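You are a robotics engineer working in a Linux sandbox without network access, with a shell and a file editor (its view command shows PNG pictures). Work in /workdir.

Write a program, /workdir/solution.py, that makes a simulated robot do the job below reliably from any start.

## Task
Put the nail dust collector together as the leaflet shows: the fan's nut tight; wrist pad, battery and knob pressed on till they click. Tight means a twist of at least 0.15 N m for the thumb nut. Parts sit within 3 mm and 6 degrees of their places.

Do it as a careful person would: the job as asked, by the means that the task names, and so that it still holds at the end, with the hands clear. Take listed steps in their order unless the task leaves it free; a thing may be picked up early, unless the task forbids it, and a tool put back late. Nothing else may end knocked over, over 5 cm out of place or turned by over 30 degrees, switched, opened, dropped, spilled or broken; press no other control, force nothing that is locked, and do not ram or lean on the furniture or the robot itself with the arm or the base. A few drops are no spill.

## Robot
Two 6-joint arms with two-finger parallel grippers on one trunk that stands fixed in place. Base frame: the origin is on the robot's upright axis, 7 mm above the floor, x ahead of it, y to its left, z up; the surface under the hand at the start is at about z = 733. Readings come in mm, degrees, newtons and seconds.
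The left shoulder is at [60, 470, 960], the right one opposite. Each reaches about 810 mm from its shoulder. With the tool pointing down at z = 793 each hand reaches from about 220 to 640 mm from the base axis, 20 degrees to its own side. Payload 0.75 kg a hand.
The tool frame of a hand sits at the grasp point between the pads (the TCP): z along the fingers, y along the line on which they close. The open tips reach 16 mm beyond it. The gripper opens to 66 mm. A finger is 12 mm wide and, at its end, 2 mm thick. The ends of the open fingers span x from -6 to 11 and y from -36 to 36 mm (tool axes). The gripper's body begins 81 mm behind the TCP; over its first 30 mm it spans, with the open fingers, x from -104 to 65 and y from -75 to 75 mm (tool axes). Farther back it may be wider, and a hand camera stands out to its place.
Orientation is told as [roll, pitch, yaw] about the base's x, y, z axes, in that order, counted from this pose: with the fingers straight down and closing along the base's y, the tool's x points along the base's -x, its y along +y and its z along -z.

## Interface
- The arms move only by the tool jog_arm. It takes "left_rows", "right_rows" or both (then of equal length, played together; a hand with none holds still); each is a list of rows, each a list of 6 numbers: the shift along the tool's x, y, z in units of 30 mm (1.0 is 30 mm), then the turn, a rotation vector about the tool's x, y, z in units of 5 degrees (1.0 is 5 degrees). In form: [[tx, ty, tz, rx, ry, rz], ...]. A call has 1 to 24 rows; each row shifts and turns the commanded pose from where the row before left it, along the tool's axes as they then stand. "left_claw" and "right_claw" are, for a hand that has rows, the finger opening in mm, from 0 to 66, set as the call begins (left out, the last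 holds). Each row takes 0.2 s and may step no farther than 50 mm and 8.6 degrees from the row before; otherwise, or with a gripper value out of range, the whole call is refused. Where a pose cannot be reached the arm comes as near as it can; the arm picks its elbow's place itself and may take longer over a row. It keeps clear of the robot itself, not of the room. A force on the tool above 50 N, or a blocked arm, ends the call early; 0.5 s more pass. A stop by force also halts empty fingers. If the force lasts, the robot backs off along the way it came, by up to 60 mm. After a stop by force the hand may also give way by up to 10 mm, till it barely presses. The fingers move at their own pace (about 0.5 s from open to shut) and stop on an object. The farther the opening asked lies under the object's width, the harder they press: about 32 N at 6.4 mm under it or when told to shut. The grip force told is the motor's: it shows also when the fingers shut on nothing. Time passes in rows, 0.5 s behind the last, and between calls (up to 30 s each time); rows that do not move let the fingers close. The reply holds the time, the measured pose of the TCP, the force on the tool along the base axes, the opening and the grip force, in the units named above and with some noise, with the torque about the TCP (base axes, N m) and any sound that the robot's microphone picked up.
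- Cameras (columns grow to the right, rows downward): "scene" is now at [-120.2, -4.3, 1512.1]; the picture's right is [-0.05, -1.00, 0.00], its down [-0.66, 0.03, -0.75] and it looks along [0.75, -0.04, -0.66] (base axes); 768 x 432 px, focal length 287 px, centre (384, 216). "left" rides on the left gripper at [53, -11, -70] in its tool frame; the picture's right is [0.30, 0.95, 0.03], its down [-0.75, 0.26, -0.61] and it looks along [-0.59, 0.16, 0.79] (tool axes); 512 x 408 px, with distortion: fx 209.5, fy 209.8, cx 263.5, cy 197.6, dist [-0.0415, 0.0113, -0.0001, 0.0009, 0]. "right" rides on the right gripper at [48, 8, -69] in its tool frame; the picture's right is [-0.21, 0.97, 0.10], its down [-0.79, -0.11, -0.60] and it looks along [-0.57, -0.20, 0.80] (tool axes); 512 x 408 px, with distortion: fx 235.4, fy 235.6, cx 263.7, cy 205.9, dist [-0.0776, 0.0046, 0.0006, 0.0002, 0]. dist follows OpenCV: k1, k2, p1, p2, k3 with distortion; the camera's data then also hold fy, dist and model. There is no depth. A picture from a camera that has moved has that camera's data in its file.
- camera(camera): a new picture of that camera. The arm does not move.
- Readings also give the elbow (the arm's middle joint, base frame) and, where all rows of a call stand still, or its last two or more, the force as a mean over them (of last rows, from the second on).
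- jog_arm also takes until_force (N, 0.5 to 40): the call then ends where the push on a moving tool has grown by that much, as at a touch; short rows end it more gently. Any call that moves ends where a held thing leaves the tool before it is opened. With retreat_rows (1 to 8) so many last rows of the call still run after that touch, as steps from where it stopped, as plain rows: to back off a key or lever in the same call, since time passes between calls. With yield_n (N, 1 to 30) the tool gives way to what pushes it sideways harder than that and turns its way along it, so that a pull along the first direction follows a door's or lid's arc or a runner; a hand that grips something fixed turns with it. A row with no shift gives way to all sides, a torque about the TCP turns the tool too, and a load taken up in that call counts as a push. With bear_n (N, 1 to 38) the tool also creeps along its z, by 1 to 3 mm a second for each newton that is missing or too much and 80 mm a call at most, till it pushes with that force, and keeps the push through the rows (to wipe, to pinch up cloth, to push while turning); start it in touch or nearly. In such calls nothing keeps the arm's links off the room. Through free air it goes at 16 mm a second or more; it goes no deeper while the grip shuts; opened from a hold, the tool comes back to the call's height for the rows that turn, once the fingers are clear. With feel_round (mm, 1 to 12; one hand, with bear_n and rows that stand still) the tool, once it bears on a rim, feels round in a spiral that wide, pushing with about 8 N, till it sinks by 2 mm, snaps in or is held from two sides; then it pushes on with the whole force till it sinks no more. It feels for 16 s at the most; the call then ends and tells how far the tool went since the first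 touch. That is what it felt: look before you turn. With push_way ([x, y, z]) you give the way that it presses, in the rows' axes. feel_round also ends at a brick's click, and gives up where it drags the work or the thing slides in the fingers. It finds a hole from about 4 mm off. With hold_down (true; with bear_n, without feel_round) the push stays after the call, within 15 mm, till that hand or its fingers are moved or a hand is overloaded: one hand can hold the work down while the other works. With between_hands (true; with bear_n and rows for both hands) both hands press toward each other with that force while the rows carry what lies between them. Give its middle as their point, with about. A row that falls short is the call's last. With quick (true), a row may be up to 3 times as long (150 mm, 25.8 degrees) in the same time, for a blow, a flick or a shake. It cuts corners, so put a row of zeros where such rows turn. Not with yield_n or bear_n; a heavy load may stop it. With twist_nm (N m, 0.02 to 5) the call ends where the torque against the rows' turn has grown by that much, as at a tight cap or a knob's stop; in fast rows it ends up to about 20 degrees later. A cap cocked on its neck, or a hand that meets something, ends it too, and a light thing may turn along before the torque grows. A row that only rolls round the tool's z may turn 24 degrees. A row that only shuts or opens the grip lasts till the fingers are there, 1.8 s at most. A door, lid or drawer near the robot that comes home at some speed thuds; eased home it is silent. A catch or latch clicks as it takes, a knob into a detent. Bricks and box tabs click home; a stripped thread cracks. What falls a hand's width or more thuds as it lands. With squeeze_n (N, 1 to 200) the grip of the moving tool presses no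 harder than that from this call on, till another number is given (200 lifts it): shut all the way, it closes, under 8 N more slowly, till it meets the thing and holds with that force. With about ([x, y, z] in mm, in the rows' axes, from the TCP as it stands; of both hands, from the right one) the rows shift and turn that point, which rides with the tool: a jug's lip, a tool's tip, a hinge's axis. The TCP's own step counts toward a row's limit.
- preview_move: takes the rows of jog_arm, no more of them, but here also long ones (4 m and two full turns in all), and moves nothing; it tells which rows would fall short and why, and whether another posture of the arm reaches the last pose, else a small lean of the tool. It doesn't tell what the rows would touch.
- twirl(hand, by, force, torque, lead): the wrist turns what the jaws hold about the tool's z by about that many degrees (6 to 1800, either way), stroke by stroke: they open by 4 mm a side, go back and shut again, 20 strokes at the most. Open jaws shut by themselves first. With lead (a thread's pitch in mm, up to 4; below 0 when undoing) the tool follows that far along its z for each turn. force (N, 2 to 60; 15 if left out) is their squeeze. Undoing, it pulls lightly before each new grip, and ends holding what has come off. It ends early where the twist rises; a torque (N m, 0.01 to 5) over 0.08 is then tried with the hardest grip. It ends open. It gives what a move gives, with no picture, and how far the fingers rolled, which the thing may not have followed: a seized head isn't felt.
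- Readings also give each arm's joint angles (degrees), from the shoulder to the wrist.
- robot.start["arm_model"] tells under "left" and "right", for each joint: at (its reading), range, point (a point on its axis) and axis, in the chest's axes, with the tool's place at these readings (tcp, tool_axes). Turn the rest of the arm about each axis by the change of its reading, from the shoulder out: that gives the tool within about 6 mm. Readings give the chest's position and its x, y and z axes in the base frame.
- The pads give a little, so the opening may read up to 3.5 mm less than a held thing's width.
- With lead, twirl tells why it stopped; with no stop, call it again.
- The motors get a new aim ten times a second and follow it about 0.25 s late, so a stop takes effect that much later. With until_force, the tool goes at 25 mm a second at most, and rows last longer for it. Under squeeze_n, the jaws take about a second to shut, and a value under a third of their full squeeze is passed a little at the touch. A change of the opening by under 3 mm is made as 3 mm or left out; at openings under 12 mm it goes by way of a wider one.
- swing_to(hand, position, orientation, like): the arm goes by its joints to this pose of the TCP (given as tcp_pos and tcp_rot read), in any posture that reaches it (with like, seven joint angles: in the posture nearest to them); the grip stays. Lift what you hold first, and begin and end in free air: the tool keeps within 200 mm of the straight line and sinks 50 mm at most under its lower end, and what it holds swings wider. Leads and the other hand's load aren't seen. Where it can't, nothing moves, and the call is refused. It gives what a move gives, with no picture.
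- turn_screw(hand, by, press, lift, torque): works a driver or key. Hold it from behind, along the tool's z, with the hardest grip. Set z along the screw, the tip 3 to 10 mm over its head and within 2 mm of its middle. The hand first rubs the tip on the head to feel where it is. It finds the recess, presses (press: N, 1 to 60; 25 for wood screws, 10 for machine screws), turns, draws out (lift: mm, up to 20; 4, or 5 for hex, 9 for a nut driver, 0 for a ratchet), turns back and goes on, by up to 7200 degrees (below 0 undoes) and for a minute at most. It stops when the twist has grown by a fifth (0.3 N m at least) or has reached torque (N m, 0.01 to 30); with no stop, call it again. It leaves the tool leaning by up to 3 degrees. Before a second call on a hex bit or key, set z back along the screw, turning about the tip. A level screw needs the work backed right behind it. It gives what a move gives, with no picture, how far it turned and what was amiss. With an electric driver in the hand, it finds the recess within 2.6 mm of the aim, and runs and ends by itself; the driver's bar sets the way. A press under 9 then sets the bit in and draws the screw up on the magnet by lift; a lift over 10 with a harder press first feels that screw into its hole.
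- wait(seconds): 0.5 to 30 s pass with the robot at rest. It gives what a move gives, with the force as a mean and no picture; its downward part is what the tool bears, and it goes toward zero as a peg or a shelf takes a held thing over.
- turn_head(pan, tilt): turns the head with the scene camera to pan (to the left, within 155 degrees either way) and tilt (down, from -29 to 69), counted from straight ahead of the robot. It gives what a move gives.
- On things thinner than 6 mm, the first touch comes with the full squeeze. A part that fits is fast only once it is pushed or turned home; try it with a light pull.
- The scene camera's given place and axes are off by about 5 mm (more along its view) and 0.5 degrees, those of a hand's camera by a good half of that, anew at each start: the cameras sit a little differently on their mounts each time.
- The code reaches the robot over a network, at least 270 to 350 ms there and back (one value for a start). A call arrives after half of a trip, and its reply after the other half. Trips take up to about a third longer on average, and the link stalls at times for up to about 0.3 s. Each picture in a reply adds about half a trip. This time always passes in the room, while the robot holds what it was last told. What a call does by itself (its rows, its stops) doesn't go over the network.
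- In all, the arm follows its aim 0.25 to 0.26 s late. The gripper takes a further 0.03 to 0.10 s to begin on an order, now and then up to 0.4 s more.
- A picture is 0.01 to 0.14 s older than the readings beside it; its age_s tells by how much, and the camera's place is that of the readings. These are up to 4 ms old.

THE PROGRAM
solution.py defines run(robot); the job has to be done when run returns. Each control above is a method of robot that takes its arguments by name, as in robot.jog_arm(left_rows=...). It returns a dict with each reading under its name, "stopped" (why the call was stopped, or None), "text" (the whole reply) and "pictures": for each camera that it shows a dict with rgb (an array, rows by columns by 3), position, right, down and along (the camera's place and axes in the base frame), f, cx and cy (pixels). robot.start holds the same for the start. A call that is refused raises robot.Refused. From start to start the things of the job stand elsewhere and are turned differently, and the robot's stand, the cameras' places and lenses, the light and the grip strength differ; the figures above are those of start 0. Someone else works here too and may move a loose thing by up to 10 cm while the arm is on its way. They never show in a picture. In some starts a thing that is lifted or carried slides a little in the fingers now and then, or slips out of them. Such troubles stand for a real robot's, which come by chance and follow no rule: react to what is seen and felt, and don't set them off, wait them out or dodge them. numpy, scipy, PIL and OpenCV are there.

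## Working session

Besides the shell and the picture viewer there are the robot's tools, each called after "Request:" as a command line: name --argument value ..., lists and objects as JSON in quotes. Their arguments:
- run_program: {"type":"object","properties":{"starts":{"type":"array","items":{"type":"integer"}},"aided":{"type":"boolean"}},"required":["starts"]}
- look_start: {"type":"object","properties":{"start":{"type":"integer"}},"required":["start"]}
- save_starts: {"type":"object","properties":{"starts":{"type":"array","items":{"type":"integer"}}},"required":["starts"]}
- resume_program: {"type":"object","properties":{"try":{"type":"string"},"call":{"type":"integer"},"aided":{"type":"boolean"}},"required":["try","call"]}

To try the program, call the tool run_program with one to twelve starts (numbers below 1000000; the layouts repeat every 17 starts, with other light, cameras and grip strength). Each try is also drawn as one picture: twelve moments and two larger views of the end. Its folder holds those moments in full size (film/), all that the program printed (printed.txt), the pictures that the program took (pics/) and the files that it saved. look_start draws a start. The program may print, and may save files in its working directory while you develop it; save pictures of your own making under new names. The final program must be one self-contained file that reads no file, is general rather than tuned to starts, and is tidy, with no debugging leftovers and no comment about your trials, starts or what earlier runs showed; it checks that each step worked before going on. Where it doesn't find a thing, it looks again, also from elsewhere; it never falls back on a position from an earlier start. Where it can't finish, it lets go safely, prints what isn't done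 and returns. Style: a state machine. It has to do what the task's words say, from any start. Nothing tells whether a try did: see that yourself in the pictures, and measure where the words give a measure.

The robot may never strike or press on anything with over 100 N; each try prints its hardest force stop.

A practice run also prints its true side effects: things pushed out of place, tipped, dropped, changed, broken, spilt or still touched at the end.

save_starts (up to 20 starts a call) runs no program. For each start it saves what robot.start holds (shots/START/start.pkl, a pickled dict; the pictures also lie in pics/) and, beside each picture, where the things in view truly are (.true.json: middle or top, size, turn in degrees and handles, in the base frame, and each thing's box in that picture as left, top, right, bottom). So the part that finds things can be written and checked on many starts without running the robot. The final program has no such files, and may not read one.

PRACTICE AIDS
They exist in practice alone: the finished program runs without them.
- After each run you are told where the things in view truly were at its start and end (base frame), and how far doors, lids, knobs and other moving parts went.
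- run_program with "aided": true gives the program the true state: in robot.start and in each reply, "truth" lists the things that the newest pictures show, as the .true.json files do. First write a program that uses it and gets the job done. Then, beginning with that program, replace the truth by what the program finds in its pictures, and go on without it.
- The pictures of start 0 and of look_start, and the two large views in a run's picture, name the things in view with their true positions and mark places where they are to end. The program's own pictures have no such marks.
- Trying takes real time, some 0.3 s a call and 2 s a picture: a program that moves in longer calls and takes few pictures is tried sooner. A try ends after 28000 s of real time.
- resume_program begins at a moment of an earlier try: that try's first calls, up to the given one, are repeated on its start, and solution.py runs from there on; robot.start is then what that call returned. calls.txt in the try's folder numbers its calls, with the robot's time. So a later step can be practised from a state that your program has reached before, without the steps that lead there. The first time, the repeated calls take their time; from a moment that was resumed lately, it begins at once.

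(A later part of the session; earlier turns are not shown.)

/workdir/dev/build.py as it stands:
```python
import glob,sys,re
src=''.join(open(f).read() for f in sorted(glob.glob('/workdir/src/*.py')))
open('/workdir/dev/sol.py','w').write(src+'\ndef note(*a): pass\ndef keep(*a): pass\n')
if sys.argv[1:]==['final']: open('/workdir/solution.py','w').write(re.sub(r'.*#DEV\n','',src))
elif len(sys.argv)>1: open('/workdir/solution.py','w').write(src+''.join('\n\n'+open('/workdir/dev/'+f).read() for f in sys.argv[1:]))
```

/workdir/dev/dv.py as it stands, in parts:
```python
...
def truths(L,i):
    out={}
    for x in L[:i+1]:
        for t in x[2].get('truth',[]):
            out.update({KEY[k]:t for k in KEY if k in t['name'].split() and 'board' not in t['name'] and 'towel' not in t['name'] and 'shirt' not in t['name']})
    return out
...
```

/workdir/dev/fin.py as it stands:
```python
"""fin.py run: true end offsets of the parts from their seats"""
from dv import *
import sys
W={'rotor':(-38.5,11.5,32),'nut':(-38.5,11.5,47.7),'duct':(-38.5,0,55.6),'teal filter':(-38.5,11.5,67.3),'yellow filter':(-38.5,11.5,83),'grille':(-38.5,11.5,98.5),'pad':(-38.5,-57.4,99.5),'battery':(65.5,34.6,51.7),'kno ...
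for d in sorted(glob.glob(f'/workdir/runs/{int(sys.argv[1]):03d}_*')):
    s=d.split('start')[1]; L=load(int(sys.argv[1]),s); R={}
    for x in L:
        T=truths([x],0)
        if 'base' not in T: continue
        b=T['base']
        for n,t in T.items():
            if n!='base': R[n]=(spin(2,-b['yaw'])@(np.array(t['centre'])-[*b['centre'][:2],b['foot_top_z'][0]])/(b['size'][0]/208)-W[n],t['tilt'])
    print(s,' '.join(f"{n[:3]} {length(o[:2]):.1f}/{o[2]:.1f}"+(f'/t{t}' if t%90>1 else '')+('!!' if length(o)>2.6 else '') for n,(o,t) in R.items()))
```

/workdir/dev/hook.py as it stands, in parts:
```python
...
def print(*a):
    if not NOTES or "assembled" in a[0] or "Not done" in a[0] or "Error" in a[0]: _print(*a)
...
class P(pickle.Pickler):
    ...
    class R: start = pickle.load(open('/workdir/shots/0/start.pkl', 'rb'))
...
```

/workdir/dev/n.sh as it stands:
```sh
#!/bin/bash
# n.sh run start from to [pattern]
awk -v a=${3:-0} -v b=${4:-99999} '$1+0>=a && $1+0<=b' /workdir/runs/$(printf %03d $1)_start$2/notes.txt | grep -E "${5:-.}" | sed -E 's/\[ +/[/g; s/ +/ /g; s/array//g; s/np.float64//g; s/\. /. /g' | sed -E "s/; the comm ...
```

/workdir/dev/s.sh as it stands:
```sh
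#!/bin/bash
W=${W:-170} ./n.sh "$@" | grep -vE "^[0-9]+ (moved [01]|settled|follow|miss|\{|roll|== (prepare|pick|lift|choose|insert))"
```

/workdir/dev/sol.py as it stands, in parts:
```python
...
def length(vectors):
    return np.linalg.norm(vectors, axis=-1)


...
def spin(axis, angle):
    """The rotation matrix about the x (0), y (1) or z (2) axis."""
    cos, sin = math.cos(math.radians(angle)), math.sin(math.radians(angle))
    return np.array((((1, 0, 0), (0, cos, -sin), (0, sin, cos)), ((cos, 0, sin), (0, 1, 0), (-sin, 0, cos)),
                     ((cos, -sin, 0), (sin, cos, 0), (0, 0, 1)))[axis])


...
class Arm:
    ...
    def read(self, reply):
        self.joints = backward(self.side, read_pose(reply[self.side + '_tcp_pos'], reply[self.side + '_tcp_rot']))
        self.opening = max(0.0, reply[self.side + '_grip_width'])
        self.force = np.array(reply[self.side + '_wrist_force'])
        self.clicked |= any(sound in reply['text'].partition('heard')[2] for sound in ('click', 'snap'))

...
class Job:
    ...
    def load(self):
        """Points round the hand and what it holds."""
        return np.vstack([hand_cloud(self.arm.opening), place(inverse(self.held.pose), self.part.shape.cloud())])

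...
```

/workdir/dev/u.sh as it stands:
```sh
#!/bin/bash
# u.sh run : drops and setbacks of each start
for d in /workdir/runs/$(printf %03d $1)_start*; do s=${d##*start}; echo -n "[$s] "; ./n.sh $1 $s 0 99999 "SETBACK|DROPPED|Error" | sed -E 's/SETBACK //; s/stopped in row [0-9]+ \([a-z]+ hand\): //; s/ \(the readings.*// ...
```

Request:
run_program --starts '[123,131,132,133,134,135,136,137,138,139,140,141]' --aided true

```text
start 123: the program ran to its end; ended at 1467 s after 579 calls; force stops 0; side effects: none; picture: runs/048_start123/film.png
truly, at the start (base frame, mm): dust collector base middle [421.0, 32.0, 766.0], turned 107.0 degrees; black fan rotor middle [640.0, -331.0, 755.0], turned -90.0 degrees; white fan duct middle [485.0, 457.0, 784.0], turned -76.0 degrees; teal carbon filter middle [389.0, -204.0, 752.0], turned -109.0 degrees; yellow pleated filter middle [437.0, 261.0, 753.0], turned 101.0 degrees; metal grille middle [627.0, -80.0, 751.0], turned 86.0 degrees; thumb nut middle [363.0, 153.0, 746.0], turned -176.0 degrees; pink wrist pad middle [711.0, -265.0, 758.0], turned -12.0 degrees; blue battery pack middle [490.0, -273.0, 757.0], turned -31.0 degrees; black speed knob middle [633.0, 258.0, 754.0], turned 179.0 degrees; filter board middle [484.0, 336.0, 749.0], turned -72.0 degrees
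truly, at the end (base frame, mm): dust collector base middle [405.0, -13.0, 766.0], turned 99.0 degrees; white fan duct middle [411.0, -51.0, 795.0], turned 99.0 degrees; yellow pleated filter middle [399.0, -52.0, 822.0], turned -81.0 degrees; metal grille middle [399.0, -53.0, 837.0], turned 99.0 degrees; pink wrist pad middle [466.0, -41.0, 838.0], turned 100.0 degrees; blue battery pack middle [361.0, 46.0, 792.0], turned -82.0 degrees; black speed knob middle [428.0, 56.0, 788.0], turned 173.0 degrees; filter board middle [484.0, 336.0, 749.0], turned -72.0 degrees; duct board middle [558.0, -257.0, 747.0], turned -90.0 degrees
The collector is assembled.

start 131: the program ran to its end; ended at 1396 s after 558 calls; force stops 0; side effects: none; picture: runs/048_start131/film.png
truly, at the start (base frame, mm): dust collector base middle [546.0, -40.0, 770.0], turned -85.0 degrees; black fan rotor middle [639.0, 132.0, 759.0], turned 35.0 degrees; white fan duct middle [642.0, 370.0, 788.0], turned -41.0 degrees; teal carbon filter middle [367.0, -254.0, 757.0], turned 66.0 degrees; yellow pleated filter middle [411.0, -455.0, 757.0], turned -175.0 degrees; metal grille middle [569.0, -263.0, 757.0], turned -21.0 degrees; thumb nut middle [378.0, -19.0, 750.0], turned -64.0 degrees; pink wrist pad middle [588.0, -436.0, 765.0], turned -104.0 degrees; blue battery pack middle [505.0, 327.0, 761.0], turned 91.0 degrees; black speed knob middle [731.0, -353.0, 752.0], turned -31.0 degrees; duct board middle [551.0, 233.0, 751.0], turned -90.0 degrees; filter board middle [523.0, -363.0, 753.0], turned -83.0 degrees
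truly, at the end (base frame, mm): dust collector base middle [368.0, -17.0, 770.0], turned -38.0 degrees; white fan duct middle [337.0, 6.0, 799.0], turned -38.0 degrees; yellow pleated filter middle [344.0, 15.0, 826.0], turned -38.0 degrees; metal grille middle [343.0, 15.0, 842.0], turned -38.0 degrees; pink wrist pad middle [302.0, -39.0, 843.0], turned -38.0 degrees; blue battery pack middle [441.0, -30.0, 796.0], turned -40.0 degrees; black speed knob middle [398.0, -85.0, 792.0], turned -33.0 degrees; filter board middle [523.0, -363.0, 753.0], turned -83.0 degrees
The collector is assembled.

start 132: the program ran to its end; ended at 1628 s after 621 calls; force stops 0; side effects: none; picture: runs/048_start132/film.png
truly, at the start (base frame, mm): dust collector base middle [416.0, -9.0, 769.0], turned 179.0 degrees; black fan rotor middle [539.0, 185.0, 758.0], turned 82.0 degrees; white fan duct middle [462.0, 372.0, 787.0], turned -76.0 degrees; teal carbon filter middle [387.0, -208.0, 756.0], turned 84.0 degrees; yellow pleated filter middle [401.0, -375.0, 756.0], turned 89.0 degrees; metal grille middle [529.0, -226.0, 756.0], turned 96.0 degrees; thumb nut middle [267.0, 64.0, 749.0], turned -80.0 degrees; pink wrist pad middle [520.0, -387.0, 765.0], turned -139.0 degrees; blue battery pack middle [309.0, 349.0, 760.0], turned 123.0 degrees; black speed knob middle [607.0, -313.0, 755.0], turned 116.0 degrees; duct board middle [408.0, 269.0, 749.0], turned -86.0 degrees; filter board middle [453.0, -291.0, 751.0], turned -88.0 degrees; leaflet middle [713.0, -16.0, 875.0], turned -86.0 degrees
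truly, at the end (base frame, mm): dust collector base middle [341.0, -8.0, 769.0], turned 159.0 degrees; white fan duct middle [378.0, -22.0, 799.0], turned 159.0 degrees; yellow pleated filter middle [374.0, -34.0, 827.0], turned 159.0 degrees; metal grille middle [374.0, -32.0, 843.0], turned 159.0 degrees; pink wrist pad middle [399.0, 32.0, 844.0], turned -21.0 degrees; blue battery pack middle [266.0, -18.0, 796.0], turned 160.0 degrees; black speed knob middle [292.0, 49.0, 792.0], turned 155.0 degrees; duct board middle [408.0, 269.0, 749.0], turned -86.0 degrees; filter board middle [452.0, -291.0, 751.0], turned -89.0 degrees
The collector is assembled.

start 133: the program ran to its end; ended at 1384 s after 545 calls; force stops 0; side effects: none; picture: runs/048_start133/film.png
truly, at the start (base frame, mm): dust collector base middle [457.0, -75.0, 769.0], turned -79.0 degrees; black fan rotor middle [522.0, 126.0, 758.0], turned -4.0 degrees; white fan duct middle [481.0, 379.0, 785.0], turned 25.0 degrees; teal carbon filter middle [357.0, -456.0, 756.0], turned -86.0 degrees; yellow pleated filter middle [506.0, -281.0, 756.0], turned 174.0 degrees; metal grille middle [342.0, -308.0, 756.0], turned 107.0 degrees; thumb nut middle [309.0, 56.0, 749.0], turned -80.0 degrees; pink wrist pad middle [526.0, -458.0, 766.0], turned 92.0 degrees; blue battery pack middle [405.0, 207.0, 760.0], turned -177.0 degrees; black speed knob middle [483.0, -465.0, 757.0], turned 173.0 degrees; duct board middle [460.0, 204.0, 750.0], turned -85.0 degrees; filter board middle [424.0, -396.0, 752.0], turned -88.0 degrees
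truly, at the end (base frame, mm): dust collector base middle [369.0, -99.0, 769.0], turned -49.0 degrees; white fan duct middle [344.0, -70.0, 798.0], turned -49.0 degrees; yellow pleated filter middle [352.0, -62.0, 825.0], turned 131.0 degrees; metal grille middle [353.0, -62.0, 840.0], turned 131.0 degrees; pink wrist pad middle [301.0, -107.0, 842.0], turned 131.0 degrees; blue battery pack middle [437.0, -126.0, 794.0], turned -50.0 degrees; black speed knob middle [385.0, -170.0, 791.0], turned -85.0 degrees; filter board middle [426.0, -396.0, 752.0], turned -88.0 degrees; duct board middle [460.0, 204.0, 750.0], turned -85.0 degrees
The collector is assembled.

start 134: the program ran to its end; ended at 1297 s after 522 calls; force stops 0; side effects: none; picture: runs/048_start134/film.png
truly, at the start (base frame, mm): dust collector base middle [458.0, -110.0, 762.0], turned -177.0 degrees; black fan rotor middle [457.0, 124.0, 751.0], turned -11.0 degrees; white fan duct middle [498.0, 362.0, 778.0], turned 75.0 degrees; teal carbon filter middle [480.0, -308.0, 749.0], turned -173.0 degrees; yellow pleated filter middle [375.0, -500.0, 749.0], turned -20.0 degrees; metal grille middle [297.0, -367.0, 749.0], turned -93.0 degrees; thumb nut middle [374.0, 65.0, 742.0], turned -171.0 degrees; pink wrist pad middle [542.0, -442.0, 759.0], turned 97.0 degrees; blue battery pack middle [327.0, 288.0, 753.0], turned 33.0 degrees; black speed knob middle [464.0, -503.0, 750.0], turned -168.0 degrees; duct board middle [430.0, 214.0, 743.0], turned -90.0 degrees; filter board middle [436.0, -390.0, 745.0], turned -83.0 degrees
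truly, at the end (base frame, mm): dust collector base middle [382.0, -90.0, 762.0], turned 174.0 degrees; white fan duct middle [419.0, -93.0, 791.0], turned 174.0 degrees; yellow pleated filter middle [417.0, -105.0, 817.0], turned -6.0 degrees; metal grille middle [418.0, -105.0, 832.0], turned -6.0 degrees; pink wrist pad middle [425.0, -38.0, 833.0], turned 174.0 degrees; blue battery pack middle [315.0, -117.0, 787.0], turned -7.0 degrees; black speed knob middle [322.0, -49.0, 784.0], turned 113.0 degrees; filter board middle [436.0, -390.0, 745.0], turned -83.0 degrees; duct board middle [430.0, 214.0, 743.0], turned -90.0 degrees
The collector is assembled.

start 135: the program ran to its end; ended at 1410 s after 592 calls; force stops 0; side effects: none; picture: runs/048_start135/film.png
truly, at the start (base frame, mm): dust collector base middle [420.0, -72.0, 765.0], turned 175.0 degrees; black fan rotor middle [573.0, 52.0, 754.0], turned 19.0 degrees; white fan duct middle [610.0, 270.0, 781.0], turned -59.0 degrees; teal carbon filter middle [341.0, -312.0, 752.0], turned -162.0 degrees; yellow pleated filter middle [488.0, -329.0, 752.0], turned 81.0 degrees; metal grille middle [344.0, -465.0, 752.0], turned 163.0 degrees; thumb nut middle [442.0, -438.0, 751.0], turned -119.0 degrees; pink wrist pad middle [517.0, -460.0, 762.0], turned 90.0 degrees; blue battery pack middle [391.0, 185.0, 756.0], turned 0.0 degrees; black speed knob middle [369.0, 54.0, 753.0], turned -31.0 degrees; duct board middle [479.0, 168.0, 746.0], turned -96.0 degrees; filter board middle [418.0, -397.0, 748.0], turned -90.0 degrees; leaflet middle [754.0, -101.0, 872.0], turned -95.0 degrees
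truly, at the end (base frame, mm): dust collector base middle [409.0, -89.0, 765.0], turned 166.0 degrees; white fan duct middle [447.0, -98.0, 793.0], turned 166.0 degrees; yellow pleated filter middle [443.0, -109.0, 820.0], turned 166.0 degrees; metal grille middle [444.0, -108.0, 835.0], turned 166.0 degrees; pink wrist pad middle [460.0, -44.0, 836.0], turned 166.0 degrees; blue battery pack middle [339.0, -107.0, 790.0], turned -14.0 degrees; black speed knob middle [356.0, -41.0, 787.0], turned -92.0 degrees; filter board middle [418.0, -397.0, 748.0], turned -90.0 degrees
The collector is assembled.

start 136: the program ran to its end; ended at 1705 s after 684 calls; force stops 0; side effects: none; picture: runs/048_start136/film.png
truly, at the start (base frame, mm): dust collector base middle [526.0, 29.0, 759.0], turned -168.0 degrees; black fan rotor middle [584.0, 183.0, 748.0], turned -47.0 degrees; white fan duct middle [508.0, 364.0, 777.0], turned 47.0 degrees; teal carbon filter middle [477.0, -335.0, 746.0], turned 8.0 degrees; yellow pleated filter middle [435.0, -205.0, 746.0], turned 104.0 degrees; metal grille middle [615.0, -144.0, 746.0], turned 116.0 degrees; thumb nut middle [403.0, 164.0, 739.0], turned -66.0 degrees; pink wrist pad middle [627.0, -289.0, 756.0], turned -76.0 degrees; blue battery pack middle [389.0, 451.0, 750.0], turned -170.0 degrees; black speed knob middle [690.0, -240.0, 741.0], turned -60.0 degrees; duct board middle [499.0, 330.0, 740.0], turned -103.0 degrees; filter board middle [514.0, -249.0, 742.0], turned -76.0 degrees
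truly, at the end (base frame, mm): dust collector base middle [339.0, -38.0, 759.0], turned -171.0 degrees; white fan duct middle [376.0, -33.0, 788.0], turned -171.0 degrees; yellow pleated filter middle [378.0, -45.0, 815.0], turned -171.0 degrees; metal grille middle [378.0, -44.0, 830.0], turned -172.0 degrees; pink wrist pad middle [368.0, 23.0, 832.0], turned -171.0 degrees; blue battery pack middle [279.0, -81.0, 785.0], turned 8.0 degrees; black speed knob middle [269.0, -14.0, 782.0], turned -27.0 degrees; duct board middle [499.0, 330.0, 740.0], turned -103.0 degrees; filter board middle [515.0, -249.0, 742.0], turned -76.0 degrees
The collector is assembled.

start 137: the program ran to its end; ended at 1566 s after 626 calls; force stops 0; side effects: none; picture: runs/048_start137/film.png
truly, at the start (base frame, mm): dust collector base middle [479.0, -39.0, 763.0], turned -87.0 degrees; black fan rotor middle [563.0, 155.0, 751.0], turned 128.0 degrees; white fan duct middle [584.0, 414.0, 779.0], turned 15.0 degrees; teal carbon filter middle [333.0, -243.0, 749.0], turned 163.0 degrees; yellow pleated filter middle [402.0, -399.0, 749.0], turned -147.0 degrees; metal grille middle [538.0, -219.0, 749.0], turned 148.0 degrees; thumb nut middle [300.0, 8.0, 742.0], turned -158.0 degrees; pink wrist pad middle [641.0, -392.0, 757.0], turned -96.0 degrees; blue battery pack middle [378.0, 266.0, 753.0], turned 81.0 degrees; black speed knob middle [679.0, -263.0, 745.0], turned 56.0 degrees; filter board middle [490.0, -317.0, 745.0], turned -83.0 degrees; duct board middle [458.0, 260.0, 743.0], turned -91.0 degrees
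truly, at the end (base frame, mm): dust collector base middle [345.0, -5.0, 763.0], turned -60.0 degrees; white fan duct middle [326.0, 29.0, 792.0], turned -60.0 degrees; yellow pleated filter middle [336.0, 35.0, 818.0], turned 120.0 degrees; metal grille middle [335.0, 35.0, 834.0], turned -61.0 degrees; pink wrist pad middle [276.0, 1.0, 835.0], turned -61.0 degrees; blue battery pack middle [407.0, -44.0, 789.0], turned -61.0 degrees; black speed knob middle [347.0, -79.0, 785.0], turned 144.0 degrees; filter board middle [490.0, -317.0, 745.0], turned -83.0 degrees; duct board middle [458.0, 260.0, 743.0], turned -91.0 degrees
The collector is assembled.

start 138: the program ran to its end; ended at 1457 s after 584 calls; force stops 0; side effects: none; picture: runs/048_start138/film.png
truly, at the start (base frame, mm): dust collector base middle [494.0, -124.0, 763.0], turned -80.0 degrees; black fan rotor middle [542.0, 151.0, 751.0], turned -104.0 degrees; white fan duct middle [560.0, 300.0, 780.0], turned 168.0 degrees; teal carbon filter middle [328.0, -319.0, 749.0], turned 180.0 degrees; yellow pleated filter middle [549.0, -323.0, 749.0], turned -150.0 degrees; metal grille middle [425.0, -482.0, 749.0], turned 6.0 degrees; thumb nut middle [420.0, 68.0, 748.0], turned 48.0 degrees; pink wrist pad middle [569.0, -471.0, 759.0], turned 90.0 degrees; blue battery pack middle [417.0, 277.0, 753.0], turned -174.0 degrees; black speed knob middle [679.0, -365.0, 744.0], turned 106.0 degrees; duct board middle [473.0, 203.0, 743.0], turned -86.0 degrees; filter board middle [467.0, -404.0, 745.0], turned -90.0 degrees
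truly, at the end (base frame, mm): dust collector base middle [362.0, -124.0, 763.0], turned -55.0 degrees; white fan duct middle [340.0, -93.0, 792.0], turned -55.0 degrees; yellow pleated filter middle [349.0, -86.0, 819.0], turned -55.0 degrees; metal grille middle [349.0, -85.0, 835.0], turned 125.0 degrees; pink wrist pad middle [293.0, -126.0, 836.0], turned 125.0 degrees; blue battery pack middle [429.0, -158.0, 788.0], turned -56.0 degrees; black speed knob middle [371.0, -199.0, 785.0], turned -174.0 degrees; filter board middle [466.0, -403.0, 745.0], turned -91.0 degrees; duct board middle [462.0, 202.0, 743.0], turned -85.0 degrees
The collector is assembled.

start 139: the program ran to its end; ended at 1318 s after 522 calls; force stops 0; side effects: none; picture: runs/048_start139/film.png
truly, at the start (base frame, mm): dust collector base middle [443.0, -115.0, 770.0], turned 3.0 degrees; black fan rotor middle [472.0, 108.0, 759.0], turned 43.0 degrees; white fan duct middle [520.0, 298.0, 787.0], turned -117.0 degrees; teal carbon filter middle [411.0, -445.0, 757.0], turned 9.0 degrees; yellow pleated filter middle [517.0, -273.0, 757.0], turned 98.0 degrees; metal grille middle [407.0, -315.0, 757.0], turned -174.0 degrees; thumb nut middle [318.0, 83.0, 756.0], turned -83.0 degrees; pink wrist pad middle [569.0, -411.0, 767.0], turned 100.0 degrees; blue battery pack middle [351.0, 178.0, 761.0], turned -177.0 degrees; black speed knob middle [512.0, -436.0, 758.0], turned 179.0 degrees; duct board middle [392.0, 202.0, 751.0], turned -86.0 degrees
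truly, at the end (base frame, mm): dust collector base middle [337.0, -62.0, 770.0], turned 1.0 degrees; white fan duct middle [299.0, -63.0, 799.0], turned 1.0 degrees; yellow pleated filter middle [298.0, -51.0, 825.0], turned -179.0 degrees; metal grille middle [299.0, -52.0, 840.0], turned -180.0 degrees; pink wrist pad middle [300.0, -118.0, 841.0], turned -179.0 degrees; blue battery pack middle [400.0, -27.0, 795.0], turned 1.0 degrees; black speed knob middle [401.0, -94.0, 792.0], turned -79.0 degrees; filter board middle [462.0, -363.0, 753.0], turned -81.0 degrees; duct board middle [392.0, 202.0, 751.0], turned -86.0 degrees
The collector is assembled.

start 140: the program ran to its end; ended at 1834 s after 681 calls; force stops 0; side effects: none; picture: runs/048_start140/film.png
truly, at the start (base frame, mm): dust collector base middle [421.0, 33.0, 766.0], turned 107.0 degrees; black fan rotor middle [640.0, -331.0, 755.0], turned -89.0 degrees; white fan duct middle [485.0, 457.0, 784.0], turned -76.0 degrees; teal carbon filter middle [390.0, -204.0, 752.0], turned -109.0 degrees; yellow pleated filter middle [437.0, 262.0, 753.0], turned 101.0 degrees; metal grille middle [627.0, -80.0, 751.0], turned 86.0 degrees; thumb nut middle [363.0, 153.0, 746.0], turned -176.0 degrees; pink wrist pad middle [706.0, -269.0, 758.0], turned -11.0 degrees; blue battery pack middle [490.0, -272.0, 757.0], turned -30.0 degrees; black speed knob middle [633.0, 258.0, 754.0], turned 179.0 degrees; filter board middle [483.0, 336.0, 749.0], turned -72.0 degrees
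truly, at the end (base frame, mm): dust collector base middle [369.0, 6.0, 766.0], turned 100.0 degrees; white fan duct middle [376.0, -31.0, 795.0], turned 100.0 degrees; yellow pleated filter middle [364.0, -32.0, 822.0], turned -80.0 degrees; metal grille middle [365.0, -32.0, 837.0], turned 100.0 degrees; pink wrist pad middle [431.0, -22.0, 838.0], turned 99.0 degrees; blue battery pack middle [325.0, 65.0, 792.0], turned -81.0 degrees; black speed knob middle [392.0, 76.0, 788.0], turned -176.0 degrees; filter board middle [482.0, 337.0, 749.0], turned -72.0 degrees; duct board middle [558.0, -257.0, 747.0], turned -89.0 degrees
The collector is assembled.

start 141: the program ran to its end; ended at 1361 s after 555 calls; force stops 0; side effects: none; picture: runs/048_start141/film.png
truly, at the start (base frame, mm): dust collector base middle [350.0, -159.0, 763.0], turned 15.0 degrees; black fan rotor middle [562.0, 35.0, 752.0], turned 172.0 degrees; white fan duct middle [618.0, 172.0, 780.0], turned -30.0 degrees; teal carbon filter middle [354.0, -504.0, 751.0], turned 89.0 degrees; yellow pleated filter middle [312.0, -349.0, 751.0], turned 150.0 degrees; metal grille middle [533.0, -366.0, 751.0], turned -40.0 degrees; thumb nut middle [345.0, 93.0, 749.0], turned -116.0 degrees; pink wrist pad middle [521.0, -521.0, 760.0], turned -95.0 degrees; blue battery pack middle [388.0, 291.0, 754.0], turned 73.0 degrees; black speed knob middle [606.0, -573.0, 746.0], turned -180.0 degrees; duct board middle [463.0, 176.0, 744.0], turned -98.0 degrees; filter board middle [428.0, -450.0, 746.0], turned -95.0 degrees; leaflet middle [761.0, -200.0, 870.0], turned -94.0 degrees
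truly, at the end (base frame, mm): dust collector base middle [339.0, -165.0, 763.0], turned 12.0 degrees; white fan duct middle [302.0, -173.0, 792.0], turned 13.0 degrees; yellow pleated filter middle [300.0, -163.0, 818.0], turned -167.0 degrees; metal grille middle [300.0, -162.0, 833.0], turned 13.0 degrees; pink wrist pad middle [315.0, -227.0, 834.0], turned 13.0 degrees; blue battery pack middle [392.0, -118.0, 789.0], turned 12.0 degrees; black speed knob middle [408.0, -184.0, 785.0], turned -74.0 degrees; filter board middle [428.0, -450.0, 746.0], turned -95.0 degrees; duct board middle [455.0, 190.0, 745.0], turned -99.0 degrees
The collector is assembled.
```

```bash
cd /workdir/dev && python fin.py 48; ./u.sh 48
```

```text
123 rot 0.6/-0.7 duc 0.3/-0.1 tea 0.6/-0.7 yel 0.8/-0.2 gri 0.9/-0.6 nut 0.6/-0.2 pad 1.4/-0.5 bat 0.3/0.8/t2 kno 0.8/-0.7
131 rot 0.8/2.0 duc 1.0/0.4 tea 1.1/3.7/t2!! yel 1.1/0.0 gri 1.9/0.5 nut 1.1/2.3 pad 0.6/0.5 bat 0.1/1.3 kno 0.6/-0.2
132 rot 0.4/0.2 duc 0.2/0.1 tea 0.4/0.1 yel 0.9/0.0 gri 1.2/0.1 nut 1.0/0.1 pad 0.7/0.1 bat 1.0/1.0 kno 1.0/-0.4
133 rot 0.5/-0.7 duc 0.2/-0.1 tea 0.9/0.4 yel 1.0/-0.2 gri 0.9/-0.6 nut 0.9/-0.2 pad 0.5/0.5 bat 0.7/-0.2 kno 1.0/-0.7
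134 rot 0.2/-0.2 duc 1.0/0.8 tea 1.1/0.3 yel 1.2/-0.0 gri 0.2/-0.1 nut 0.2/0.5 pad 0.3/-0.1 bat 0.1/0.6 kno 0.9/-0.0
135 rot 1.7/-0.2 duc 1.6/-0.3 tea 0.3/0.3 yel 0.3/-0.0 gri 1.6/-0.1 nut 0.3/0.5 pad 1.0/-0.1 bat 0.7/0.6 kno 1.0/-0.0
136 rot 0.8/-0.9 duc 1.3/-0.3 tea 0.9/0.0 yel 1.8/-0.6 gri 0.9/-1.0 nut 0.8/-0.5 pad 1.4/-0.0 bat 1.6/0.6/t2 kno 0.3/0.0
137 rot 0.6/0.2 duc 0.8/0.7 tea 1.0/0.0 yel 1.1/-0.6 gri 1.3/-0.0 nut 0.6/0.5 pad 1.4/-0.0 bat 0.5/1.6/t2 kno 1.0/0.0
138 rot 0.7/0.5 duc 1.1/0.6 tea 0.7/0.7 yel 0.7/-0.2 gri 0.3/0.1 nut 0.7/0.6 pad 1.2/0.1 bat 0.3/0.5 kno 0.6/0.1
139 rot 0.8/-0.1 duc 0.7/1.0 tea 0.8/0.7 yel 1.5/0.4 gri 0.7/0.4 nut 0.8/0.7 pad 0.7/0.4 bat 0.3/0.8 kno 0.5/0.2
140 rot 0.8/-0.7 duc 0.7/-0.1 tea 1.5/-0.7 yel 1.6/-0.2 gri 1.7/-0.6 nut 0.5/-0.2 pad 0.7/-0.5 bat 1.5/0.8 kno 0.6/-0.7
141 rot 0.2/-0.1 duc 0.5/1.0 tea 0.2/0.7 yel 1.2/0.4 gri 0.2/0.4 nut 0.9/0.7 pad 1.1/0.4 bat 2.5/1.8/t2!! kno 0.6/0.2
[123]  | 530 it is not where it was
[131] 
[132]  | 428 it cannot be seated as it is held | 550 it is not where it was x2
[133] 
[134]  | 473 it is not where it was
[135]  | 302 the held thing left the tool
[136]  | 276 it is not where it was | 351 the held thing left the tool | 473 it cannot be seated as it is held
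[137]  | 298 the held thing left the tool x2
[138]  | 249 it does not go in | 303 the held thing left the tool
[139]  | 247 it is not where it was
[140]  | 331 it is not where it was | 448 it cannot be seated as it is held x2
[141] 
```

```bash
cd /workdir/dev && cat fin.py; ./s.sh 48 131 0 999 "check |== (press|tighten)| in |strained|dragged" | head -40; echo; ./s.sh 48 141 430 999 "check |== (press|insert)| in |push|sunk" | head -40
```

```text
"""fin.py run: true end offsets of the parts from their seats"""
from dv import *
import sys
W={'rotor':(-38.5,11.5,32),'nut':(-38.5,11.5,47.7),'duct':(-38.5,0,55.6),'teal filter':(-38.5,11.5,67.3),'yellow filter':(-38.5,11.5,83),'grille':(-38.5,11.5,98.5),'pad':(-38.5,-57.4,99.5),'battery':(65.5,34.6,51.7),'knob':(65.6,-34.5,49.2)}
for d in sorted(glob.glob(f'/workdir/runs/{int(sys.argv[1]):03d}_*')):
    s=d.split('start')[1]; L=load(int(sys.argv[1]),s); R={}
    for x in L:
        T=truths([x],0)
        if 'base' not in T: continue
        b=T['base']
        for n,t in T.items():
            if n!='base': R[n]=(spin(2,-b['yaw'])@(np.array(t['centre'])-[*b['centre'][:2],b['foot_top_z'][0]])/(b['size'][0]/208)-W[n],t['tilt'])
    print(s,' '.join(f"{n[:3]} {length(o[:2]):.1f}/{o[2]:.1f}"+(f'/t{t}' if t%90>1 else '')+('!!' if length(o)>2.6 else '') for n,(o,t) in R.items()))
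80 dragged [549. -37.1 0.7 -0.1 -0.2 -85. ] [354.4 -30.3 0 0 0 -64.3] [2.3 -4.6 -4.3] {'name': 'dust collector base', 'centre': [371.0, -25.0, 770.0], 'size': [208.0, 158
117 in [0.5 0.1 0.2 -0.1 -0.1 -0.1] (T([-37. , 10.9, 32. ]), 0.0, 0)
119 == check rotor left
121 check 0.78 159 [0.3 -0.4 0.2 0.1 -0.2 6.3] (T([-37. , 10.9, 32. ]), 0.0, 0)
150 in [1.1 0.3 7.2 0.1 -0.2 -0.2] (T([-39. , 11.9, 54. ]), -173.0, 0)
152 == check nut right
154 check 0.74 76 [0.3 0.5 5.7 0 0 0 ] (T([-39. , 11.9, 54. ]), -173.0, 0)
154 == tighten nut right
211 strained [1.2 -1.3 15.2] [-0.1 0.2 -0.2]
218 == check nut left
220 check 0.90 74 [0.3 -0.1 -0.4 -0.2 -0.3 0 ] (T([-38.6, 10.4, 48. ]), 117.0, 0)
256 in [-0.2 0.5 -0.9 0.3 -0.3 0.1] (T([-39.2, -0.2, 57. ]), 0.0, 0)
258 == check duct left
260 check 0.91 191 [-1. -0.7 -2.4 0 0 0.3] (T([-39.2, -0.2, 58. ]), 0.0, 1)
303 in [0 0.9 -0.5 1.7 0.2 -0.1] (T([-38.6, 10.4, 69. ]), -179.0, 1)
305 == check teal filter right
307 check 0.80 276 [0.1 0.3 -0.1 0.1 0 0.5] (T([-39.2, 11.2, 70 ]), -179.0, 1)
347 in [0 1.1 -0.8 0.2 0.5 -0.1] (T([-39.8, 12. , 85. ]), 0.0, 1)
349 == check yellow filter right
351 check 0.86 258 [-1.6 0 -0.5 0 0 0 ] (T([-39.2, 11.2, 85. ]), 0.0, 1)
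381 in [-0.1 -0.3 -1.9 -0.1 0 -0.1] (T([-39.2, 11.2, 99. ]), 0.0, 0)
383 == check grille right
385 check 0.96 311 [-1.1 -0.3 -2.6 0.1 0 0.2] (T([-39.4, 9.8, 100 ]), 0.0, 1)
417 in [1.6 1.2 -1.2 0.3 0 -0.2] (T([-39.3, -58.6, 101. ]), 0.0, 1)
419 == check pad right
421 check 0.68 66 [0.8 1.5 -0.3 0 0 0.2] (T([-39.3, -58.6, 101. ]), 0.0, 2)
482 in [1.9 -0.6 1.1 -0.1 -1.2 0 ] (T([65.5, 34.7, 53. ]), -2.0, 1)
484 == check battery left
486 check 0.91 76 [0.3 0.1 1.2 -0.1 0.1 -3.4] (T([65.5, 34.7, 53. ]), -2.0, 1)
545 in [0.9 -2.1 -3.3 -3.9 -2.4 -0.3] (T([66.3, -34.5, 49. ]), 6.0, 0)
547 == check knob right
550 check 0.99 60 [-1.6 -2.1 0.2 0 0 0 ] (T([65.5, -35.1, 49. ]), 5.0, 0)
553 == check grille right
555 check 0.94 323 [0.4 2.3 -2.4 0 0.2 -0.1] (T([-39.4, 9.8, 99. ]), 0.0, 0)

490 sunk [-0.1 -1. 14.8 -0.1 0.1 -0.3] (T([63.4, 36. , 66.9]), 0.0, 2)
494 push 6 [-0.7 -0.9 8.8] [-0.1 0 -0.3] False
495 push 11 [1.8 3.1 12.3] [-0.2 0.1 -0.9] False
496 push 16 [3. 3.2 19.2] [0 -0.2 -2.1] False
497 push 21 [0.9 2.2 22.1] [-0.2 -0.1 -2.7] False
498 push 26 [4.3 3.3 21.3] [-0.6 -0.3 -7.1] True
499 in [0.5 -0.6 0.8 0 -0.3 -0.1] (T([63.4, 36. , 53.5]), 0.0, 3)
501 == check battery right
503 check 0.85 91 [0.5 -1.2 0.8 0 0 0.4] (T([63.4, 36. , 53.5]), 0.0, 3)
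539 sunk [-1.3 -0.8 0.5 0 0.1 -0.1] (T([65.4, -33.9, 50.5]), -85.0, 1)
540 push 6 [-0.6 -0.4 13.6] [0 -0.1 -0.1] False
541 push 11 [2.2 0.3 17.8] [-0.1 -0.1 -0.2] False
542 push 16 [3. 2. 19.1] [-0.1 -0.1 -0.2] False
543 push 21 [1.3 0.6 21.8] [-0.5 -0.4 -1.1] True
544 in [-1.2 -0.2 -0.6 0 0.1 -0.8] (T([65.4, -33.9, 49.4]), -86.0, 0)
546 == check knob right
548 check 0.74 51 [0.5 -0.4 -1.9 0.4 0 0 ] (T([65.4, -33.9, 49.4]), -86.0, 0)
551 == check grille right
553 check 0.93 332 [0.6 -0.2 -2.5 -0.2 -0.3 0 ] (T([-38.6, 11.4, 98.9]), 1.0, 0)
```

```bash
cd /workdir/dev && cat > q11.py <<'E'
from dv import *
import re
for d in sorted(glob.glob('/workdir/runs/04[478]_*')):
    n,s=int(d.split('/')[-1][:3]),d.split('start')[1]; L=load(n,s); R=[]
    for x in L:
        T=truths([x],0)
        if 'base' in T and 'battery' in T:
            b,t=T['base'],T['battery']; o=spin(2,-b['yaw'])@(np.array(t['centre'])-[*b['centre'][:2],b['foot_top_z'][0]])/(b['size'][0]/208)-(65.5,34.6,51.15)
            if length(o)<5: R.append((o,t['tilt'],t['foot_top_z'][0]-b['foot_top_z'][0],t['foot_top_z'][1]-t['foot_top_z'][0],b['size'][0],t['size']))
    N=open(d+'/notes.txt').read()
    w=re.findall(r'hold .* w ([\d.]+)',N.split('== insert battery')[-1])
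    if R: print(n,s,*R[-1],'pressed' if 'press battery' in N else '',w[0], set(r[1] for r in R))
E
python q11.py; cat res.sh
```

```text
44 107 [0.27 0.01 2.39] 2 18.0 67.0 202.0 [37.0, 22.0, 65.0]  37.60 {2, 3}
44 108 [ 0.47 -0.79  0.85] 1 17.0 66.0 200.0 [37.0, 22.0, 65.0]  20.90 {1}
44 109 [0.9  0.1  1.63] 1 19.0 65.0 201.0 [37.0, 22.0, 65.0]  21.20 {1}
44 110 [1.17 0.73 0.85] 1 18.0 67.0 204.0 [38.0, 23.0, 66.0]  21.40 {1}
44 111 [-1.18 -0.11  1.35] 2 19.0 69.0 210.0 [39.0, 23.0, 68.0]  22.20 {2}
44 112 [-0.32 -0.08  0.6 ] 0 18.0 67.0 205.0 [38.0, 23.0, 67.0]  37.00 {0, 1, 2, 3}
44 113 [1.41 0.94 0.85] 2 17.0 68.0 204.0 [38.0, 23.0, 66.0]  21.50 {2, 3}
44 114 [-0.74 -0.17  1.85] 1 19.0 68.0 208.0 [38.0, 23.0, 67.0]  21.80 {1, 2}
44 116 [ 1.06 -0.2   1.35] 1 18.0 67.0 206.0 [38.0, 23.0, 67.0]  21.70 {1}
44 117 [-0.39  0.83  1.11] 2 18.0 67.0 203.0 [38.0, 23.0, 66.0]  21.10 {2}
44 118 [-0.62  1.64  1.11] 2 18.0 67.0 203.0 [38.0, 23.0, 66.0]  21.30 {2, 3}
47 119 [-0.42 -0.62  0.1 ] 0 18.0 67.0 207.0 [38.0, 23.0, 67.0]  21.60 {0}
47 120 [-0.63 -0.12  1.1 ] 0 18.0 68.0 207.0 [38.0, 23.0, 67.0]  22.00 {0, 1}
47 121 [ 0.08 -1.09  1.1 ] 1 19.0 69.0 211.0 [39.0, 23.0, 68.0]  22.10 {1}
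47 122 [-1.43  1.28  1.36] 2 18.0 67.0 202.0 [37.0, 22.0, 65.0]  21.10 {2}
47 124 [-0.45  1.27  1.36] 1 18.0 66.0 202.0 [37.0, 22.0, 65.0]  37.30 {1, 2}
47 125 [-1.56  0.45  0.85] 1 17.0 66.0 200.0 [37.0, 22.0, 65.0]  21.10 {1, 2}
47 126 [-1.48  0.29  1.63] 2 18.0 66.0 201.0 [37.0, 22.0, 65.0]  21.20 {2}
47 127 [0.83 1.49 1.87] 2 18.0 68.0 204.0 [38.0, 23.0, 66.0] pressed 21.60 {2, 3}
47 128 [-0.53  0.88  1.35] 1 19.0 68.0 210.0 [39.0, 23.0, 68.0]  22.30 {1}
47 129 [0.44 0.09 0.6 ] 0 18.0 67.0 205.0 [38.0, 23.0, 67.0]  21.60 {0, 1}
47 130 [0.51 0.68 0.85] 2 18.0 67.0 204.0 [38.0, 23.0, 66.0] pressed 21.40 {2, 3}
48 123 [ 0.29 -0.04  1.35] 2 18.0 68.0 206.0 [38.0, 23.0, 67.0]  21.60 {2}
48 131 [0.03 0.1  1.85] 0 19.0 67.0 208.0 [38.0, 23.0, 67.0]  21.60 {0, 1}
48 132 [-0.62  0.76  1.58] 1 19.0 69.0 213.0 [39.0, 24.0, 69.0]  22.60 {1}
48 133 [ 0.12 -0.67  0.35] 1 18.0 67.0 206.0 [38.0, 23.0, 67.0]  21.80 {1}
48 134 [-0.12  0.09  1.11] 1 18.0 66.0 203.0 [38.0, 23.0, 66.0]  21.30 {1}
48 135 [-0.37  0.65  1.11] 1 18.0 66.0 203.0 [38.0, 23.0, 66.0]  21.10 {1}
48 136 [ 0.81 -1.36  1.1 ] 2 18.0 68.0 207.0 [38.0, 23.0, 67.0]  37.40 {2}
48 137 [-0.41 -0.24  2.11] 2 18.0 69.0 207.0 [38.0, 23.0, 67.0]  21.50 {2, 3}
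48 138 [-0.16  0.28  1.1 ] 0 19.0 68.0 211.0 [39.0, 23.0, 68.0]  22.30 {0}
48 139 [-0.01  0.3   1.36] 1 18.0 67.0 202.0 [37.0, 22.0, 65.0]  21.10 {1, 2}
48 140 [ 0.88 -1.19  1.35] 1 18.0 67.0 206.0 [38.0, 23.0, 67.0]  21.80 {1, 2}
48 141 [-2.06  1.39  2.39] 2 18.0 67.0 202.0 [37.0, 22.0, 65.0]  21.10 {2, 3}
#!/bin/bash
# res.sh folder call state
cat > t_res.py <<F
def run(robot):
    job=restore(robot,'$1',$2,'$3'); job.run(job.$3)
F
python build.py t_res.py hook.py && python -c "import sol; print('ok')"
```

```bash
cd /workdir/dev && cp -r ../src src_048 && cat build.py && cat ../src/a_geometry.py && grep -n -v "#DEV" ../src/*.py | awk '{s=$0; sub(/^[^:]*:[0-9]*:/,"",s); if (length(s)>130) print}' | sed 's#../src/##'
```

```text
import glob,sys,re
src=''.join(open(f).read() for f in sorted(glob.glob('/workdir/src/*.py')))
open('/workdir/dev/sol.py','w').write(src+'\ndef note(*a): pass\ndef keep(*a): pass\n')
if sys.argv[1:]==['final']: open('/workdir/solution.py','w').write(re.sub(r'.*#DEV\n','',src))
elif len(sys.argv)>1: open('/workdir/solution.py','w').write(src+''.join('\n\n'+open('/workdir/dev/'+f).read() for f in sys.argv[1:]))
"""Puts the nail dust collector together with two arms.

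The scene camera finds the parts, the hand cameras measure them by fitting edge
models, and a state machine (class Job) takes them to their seats in the order of
the leaflet. Lengths are in mm, angles in degrees, and poses are 4 x 4 matrices.
"""
import itertools
import math
from collections import Counter, defaultdict, namedtuple

import cv2
import numpy as np


# ---------------------------------------------------------------- geometry

UP = np.array([0.0, 0.0, 1.0])


def shift(x=0.0, y=0.0, z=0.0):
    pose = np.eye(4)
    pose[:3, 3] = x, y, z
    return pose


def turn(x=0.0, y=0.0, z=0.0):
    """The pose that turns by the rotation vector (x, y, z)."""
    pose = np.eye(4)
    pose[:3, :3] = cv2.Rodrigues(np.radians([x, y, z]))[0]
    return pose


def nudge(step):
    """The pose of a six-vector: a shift and a rotation vector."""
    pose = turn(*step[3:])
    pose[:3, 3] = step[:3]
    return pose


def inverse(pose):
    back = np.zeros(pose.shape)
    back[..., :3, :3] = pose[..., :3, :3].swapaxes(-1, -2)
    back[..., :3, 3:] = -back[..., :3, :3] @ pose[..., :3, 3:]
    back[..., 3, 3] = 1
    return back


def between(first, second):
    """The six-vector that leads from the first pose to the second, in the first one's axes."""
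    step = inverse(first) @ second
    return np.r_[step[:3, 3], np.degrees(cv2.Rodrigues(step[:3, :3])[0].ravel())]


def place(pose, points):
    return np.asarray(points, float) @ pose[:3, :3].T + pose[:3, 3]


def scaled(pose, scale):
    pose = pose.copy()
    pose[..., :3, 3] *= scale
    return pose


def length(vectors):
    return np.linalg.norm(vectors, axis=-1)


def unit(vectors):
    return vectors / (length(vectors)[..., None] + 1e-9)


def bearing(vector):
    return np.degrees(np.arctan2(vector[1], vector[0]))


def arccos(value):
    return np.degrees(np.arccos(np.clip(value, -1, 1)))


def ring(count):
    """Unit vectors spread evenly round the z axis."""
    angles = np.arange(count) * 2 * np.pi / count
    return np.c_[np.cos(angles), np.sin(angles), np.zeros(count)]


def lattice(low, high, pitch):
    """Points that fill a box, its corners included."""
    axes = [np.linspace(a, b, math.ceil((b - a) / pitch) + 1) for a, b in zip(low, high)]
    return np.stack(np.meshgrid(*axes, indexing='ij'), -1).reshape(-1, len(low))


class Box:
    def __init__(self, low, high):
        self.low, self.high = np.array(low, float), np.array(high, float)

    def distance(self, points):
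        beyond = np.maximum(self.low - points, points - self.high)
        return length(np.maximum(beyond, 0)) + np.minimum(beyond.max(-1), 0)

    def hides(self, points, eye):
        rays = np.where(np.abs(eye - points) < 1e-6, 1e-6, eye - points)
        a, b = (self.low + 0.4 - points) / rays, (self.high - 0.4 - points) / rays
        return np.maximum(np.minimum(a, b).max(1), 0) < np.minimum(np.maximum(a, b).min(1), 1)

    def cloud(self):
        return lattice(self.low, self.high, 20)


class Drum:
    """An upright cylinder."""

    def __init__(self, radius, bottom, top, x=0.0, y=0.0):
        self.radius, self.bottom, self.top, self.axis = radius, bottom, top, np.array([x, y])

    def distance(self, points):
        beyond = np.c_[length(points[:, :2] - self.axis) - self.radius,
                       np.maximum(self.bottom - points[:, 2], points[:, 2] - self.top)]
        return length(np.maximum(beyond, 0)) + np.minimum(beyond.max(-1), 0)

    def hides(self, points, eye):
        rays = np.where(np.abs(eye - points) < 1e-6, 1e-6, eye - points)
        a, b = ((z - points[:, 2]) / rays[:, 2] for z in (self.bottom + 0.4, self.top - 0.4))
        enter, leave = np.maximum(np.minimum(a, b), 0), np.minimum(np.maximum(a, b), 1)
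        start, along = points[:, :2] - self.axis, rays[:, :2]
        nearest = np.clip(-(start * along).sum(1) / (along ** 2).sum(1), enter, leave)
        return (enter < leave) & (length(start + along * nearest[:, None]) < self.radius - 0.4)

    def cloud(self):
        disc = np.vstack([ring(12) * self.radius, ring(5) * self.radius / 2])
        return np.vstack([disc + [*self.axis, z] for z in (self.bottom, self.top)])
c_parts.py:181:    by_frame = [grasp for x, y in itertools.product((-50, 50), (-22, 22)) for grasp in grasps((x, y, 11.8), 3.7, 4, CROSSWISE, cost=2)]
c_parts.py:182:    return Part(filter_shape(tint), upright(180), grasps((0, 0, 11.8), 3.7, 7.4, HALVES) + by_frame, 'duct', shift(0, FAN[1], height),
c_parts.py:215:               + regrasps(shift(z=68) @ turn(y=180), grasps((0, 0, 50), 7, 38.4, CROSSWISE, (-110, -90, -70, 70, 90, 110), tilt_cost=0))
c_parts.py:233:    'grille': Part(grille_shape(), upright(180), grasps((0, 0, 11), 4.2, 5.8, HALVES) + grasps((0, 0, 11), 4.2, 34, CROSSWISE, cost=2),
d_vision.py:65:        washed_out = (tints == PINK)[:, None] & np.logical_or.accumulate(profile[:, :-4, 2] > 225, 1)  # overexposed, pink is white
f_arm.py:59:        self.read(self.robot.swing_to(hand=self.side, position=pose[:3, 3].tolist(), orientation=np.array(pose_angles(pose)).tolist(),
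f_arm.py:144:            self.follow([aim + self.RUN_UP * moved * share for share in ((1, 1, 0.6, 0.25, 0) if all_moved else (1, 1, -0.15, 0))])
f_arm.py:182:        """Aims so that the tool, moved aside from where it is, pushes straight down with that force at a point in its own frame."""
g_bench.py:89:        points, tallest = place(pose, shape.cloud()), max(place(rest.pose, shape.cloud())[:, 2].max() for rest in PARTS[name].rests)
g_bench.py:111:                    outlying = max(pose[0, 3] - self.poses['leaflet'][0, 3] + 80, 0) / 250 + self.sample(self.beyond, pose[:3, 3]) / 600
g_bench.py:159:        guesses = [pose for _, pose in search(self.overview, shape, [(turn(z=-120), 60)], (470, 310 * BOARDS[name]), (140, 200), 4)]
g_bench.py:165:        guesses = [pose for y in (-200, 0, 200) for _, pose in search(self.overview, shape, [(turn(z=-125), 70)], (760, y), (170, 110), 2)]
g_bench.py:174:        self.beyond = cv2.distanceTransform(cv2.fillConvexPoly(np.ones(shown.shape, np.uint8), hull, 0), cv2.DIST_L2, 5) * self.PITCH
h_planner.py:274:        tools = np.array([shift(*point) @ turn(z=yaw) @ turn(y=180 + tilt) @ shift(-PAD_MIDDLE + PAD_HALF * np.clip(tilt / 10, -1, 1), 0, -TIP)
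h_planner.py:294:        costs = self.tool_costs(arm, tools, hand_cloud(66), rise=0) + ((slants - slant) / 20) ** 2 + np.abs(joints - arm.joints).max(1) / 200
h_planner.py:320:            (first, back), (second, out) = (self.route(arm, *ends, cloud, *ignored) for ends in ((arm.joints, arm.home), (arm.home, goal)))
i_job.py:158:            options = [(*view, arm) for arm in self.arms for view in self.planner.viewpoints(arm, point, distance + farther, sideways, slant)[:40]]
i_job.py:206:            doubt = 2 * picture.discord(shape, match.pose, screens) + max(picture.one_sidedness(shape, match.pose, screens) - 0.6, 0)
i_job.py:214:            guesses += found + [found[0] @ inverse(rest.pose) @ turn(z=yaw) @ rest.pose for yaw in range(90, int(rest.period), 90)]
i_job.py:220:            best = max([best] + [best_fit(shape, [guess], picture, slack, screens, 0.02) for guess in guesses], key=lambda match: merit(judged(match)))
i_job.py:254:                guesses = [shift(*offset) @ pose @ turn(z=yaw) for offset in np.vstack([ring(4) * 6, ring(8) * 13]) for yaw in (-4, 4)]
i_job.py:308:            guesses = [shift(*np.cross(UP, pinch[:3, 1]) * slide) @ pinch @ turn(lean, swing) @ inverse(pinch) @ pose for slide in (0, -4, 4)]
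i_job.py:342:        return length(off[:2]) < 3 and length(off[3:5]) < 8 and abs(off[5]) < 8 and -5 < off[2] < (part.entry if part.hold else 2.5)
i_job.py:408:                views = self.planner.viewpoints(arm, self.middle('base'), distance, 0, 0, (roll, roll - 20, roll + 20), tilt, cant)
i_job.py:533:        self.travel(arm.solve(goal(25, 25)), 66 if self.kept else self.planner.opening(name, grasp, goal(), TAKING + abs(skew[1]) / 3))
i_job.py:697:            match = best_fit(part.shape, self.planner.seatings(name), self.pictures[0], (1.5, 1.5, 5, 3, 3, 5), self.screens(name))
i_job.py:733:            match = best_fit(SHAPES['nut'], [bench.poses['base'] @ shift(*FAN, z) for z in (42, 45, 48)], self.pictures[0], (1, 1, 4, .1, .1, .1))
```

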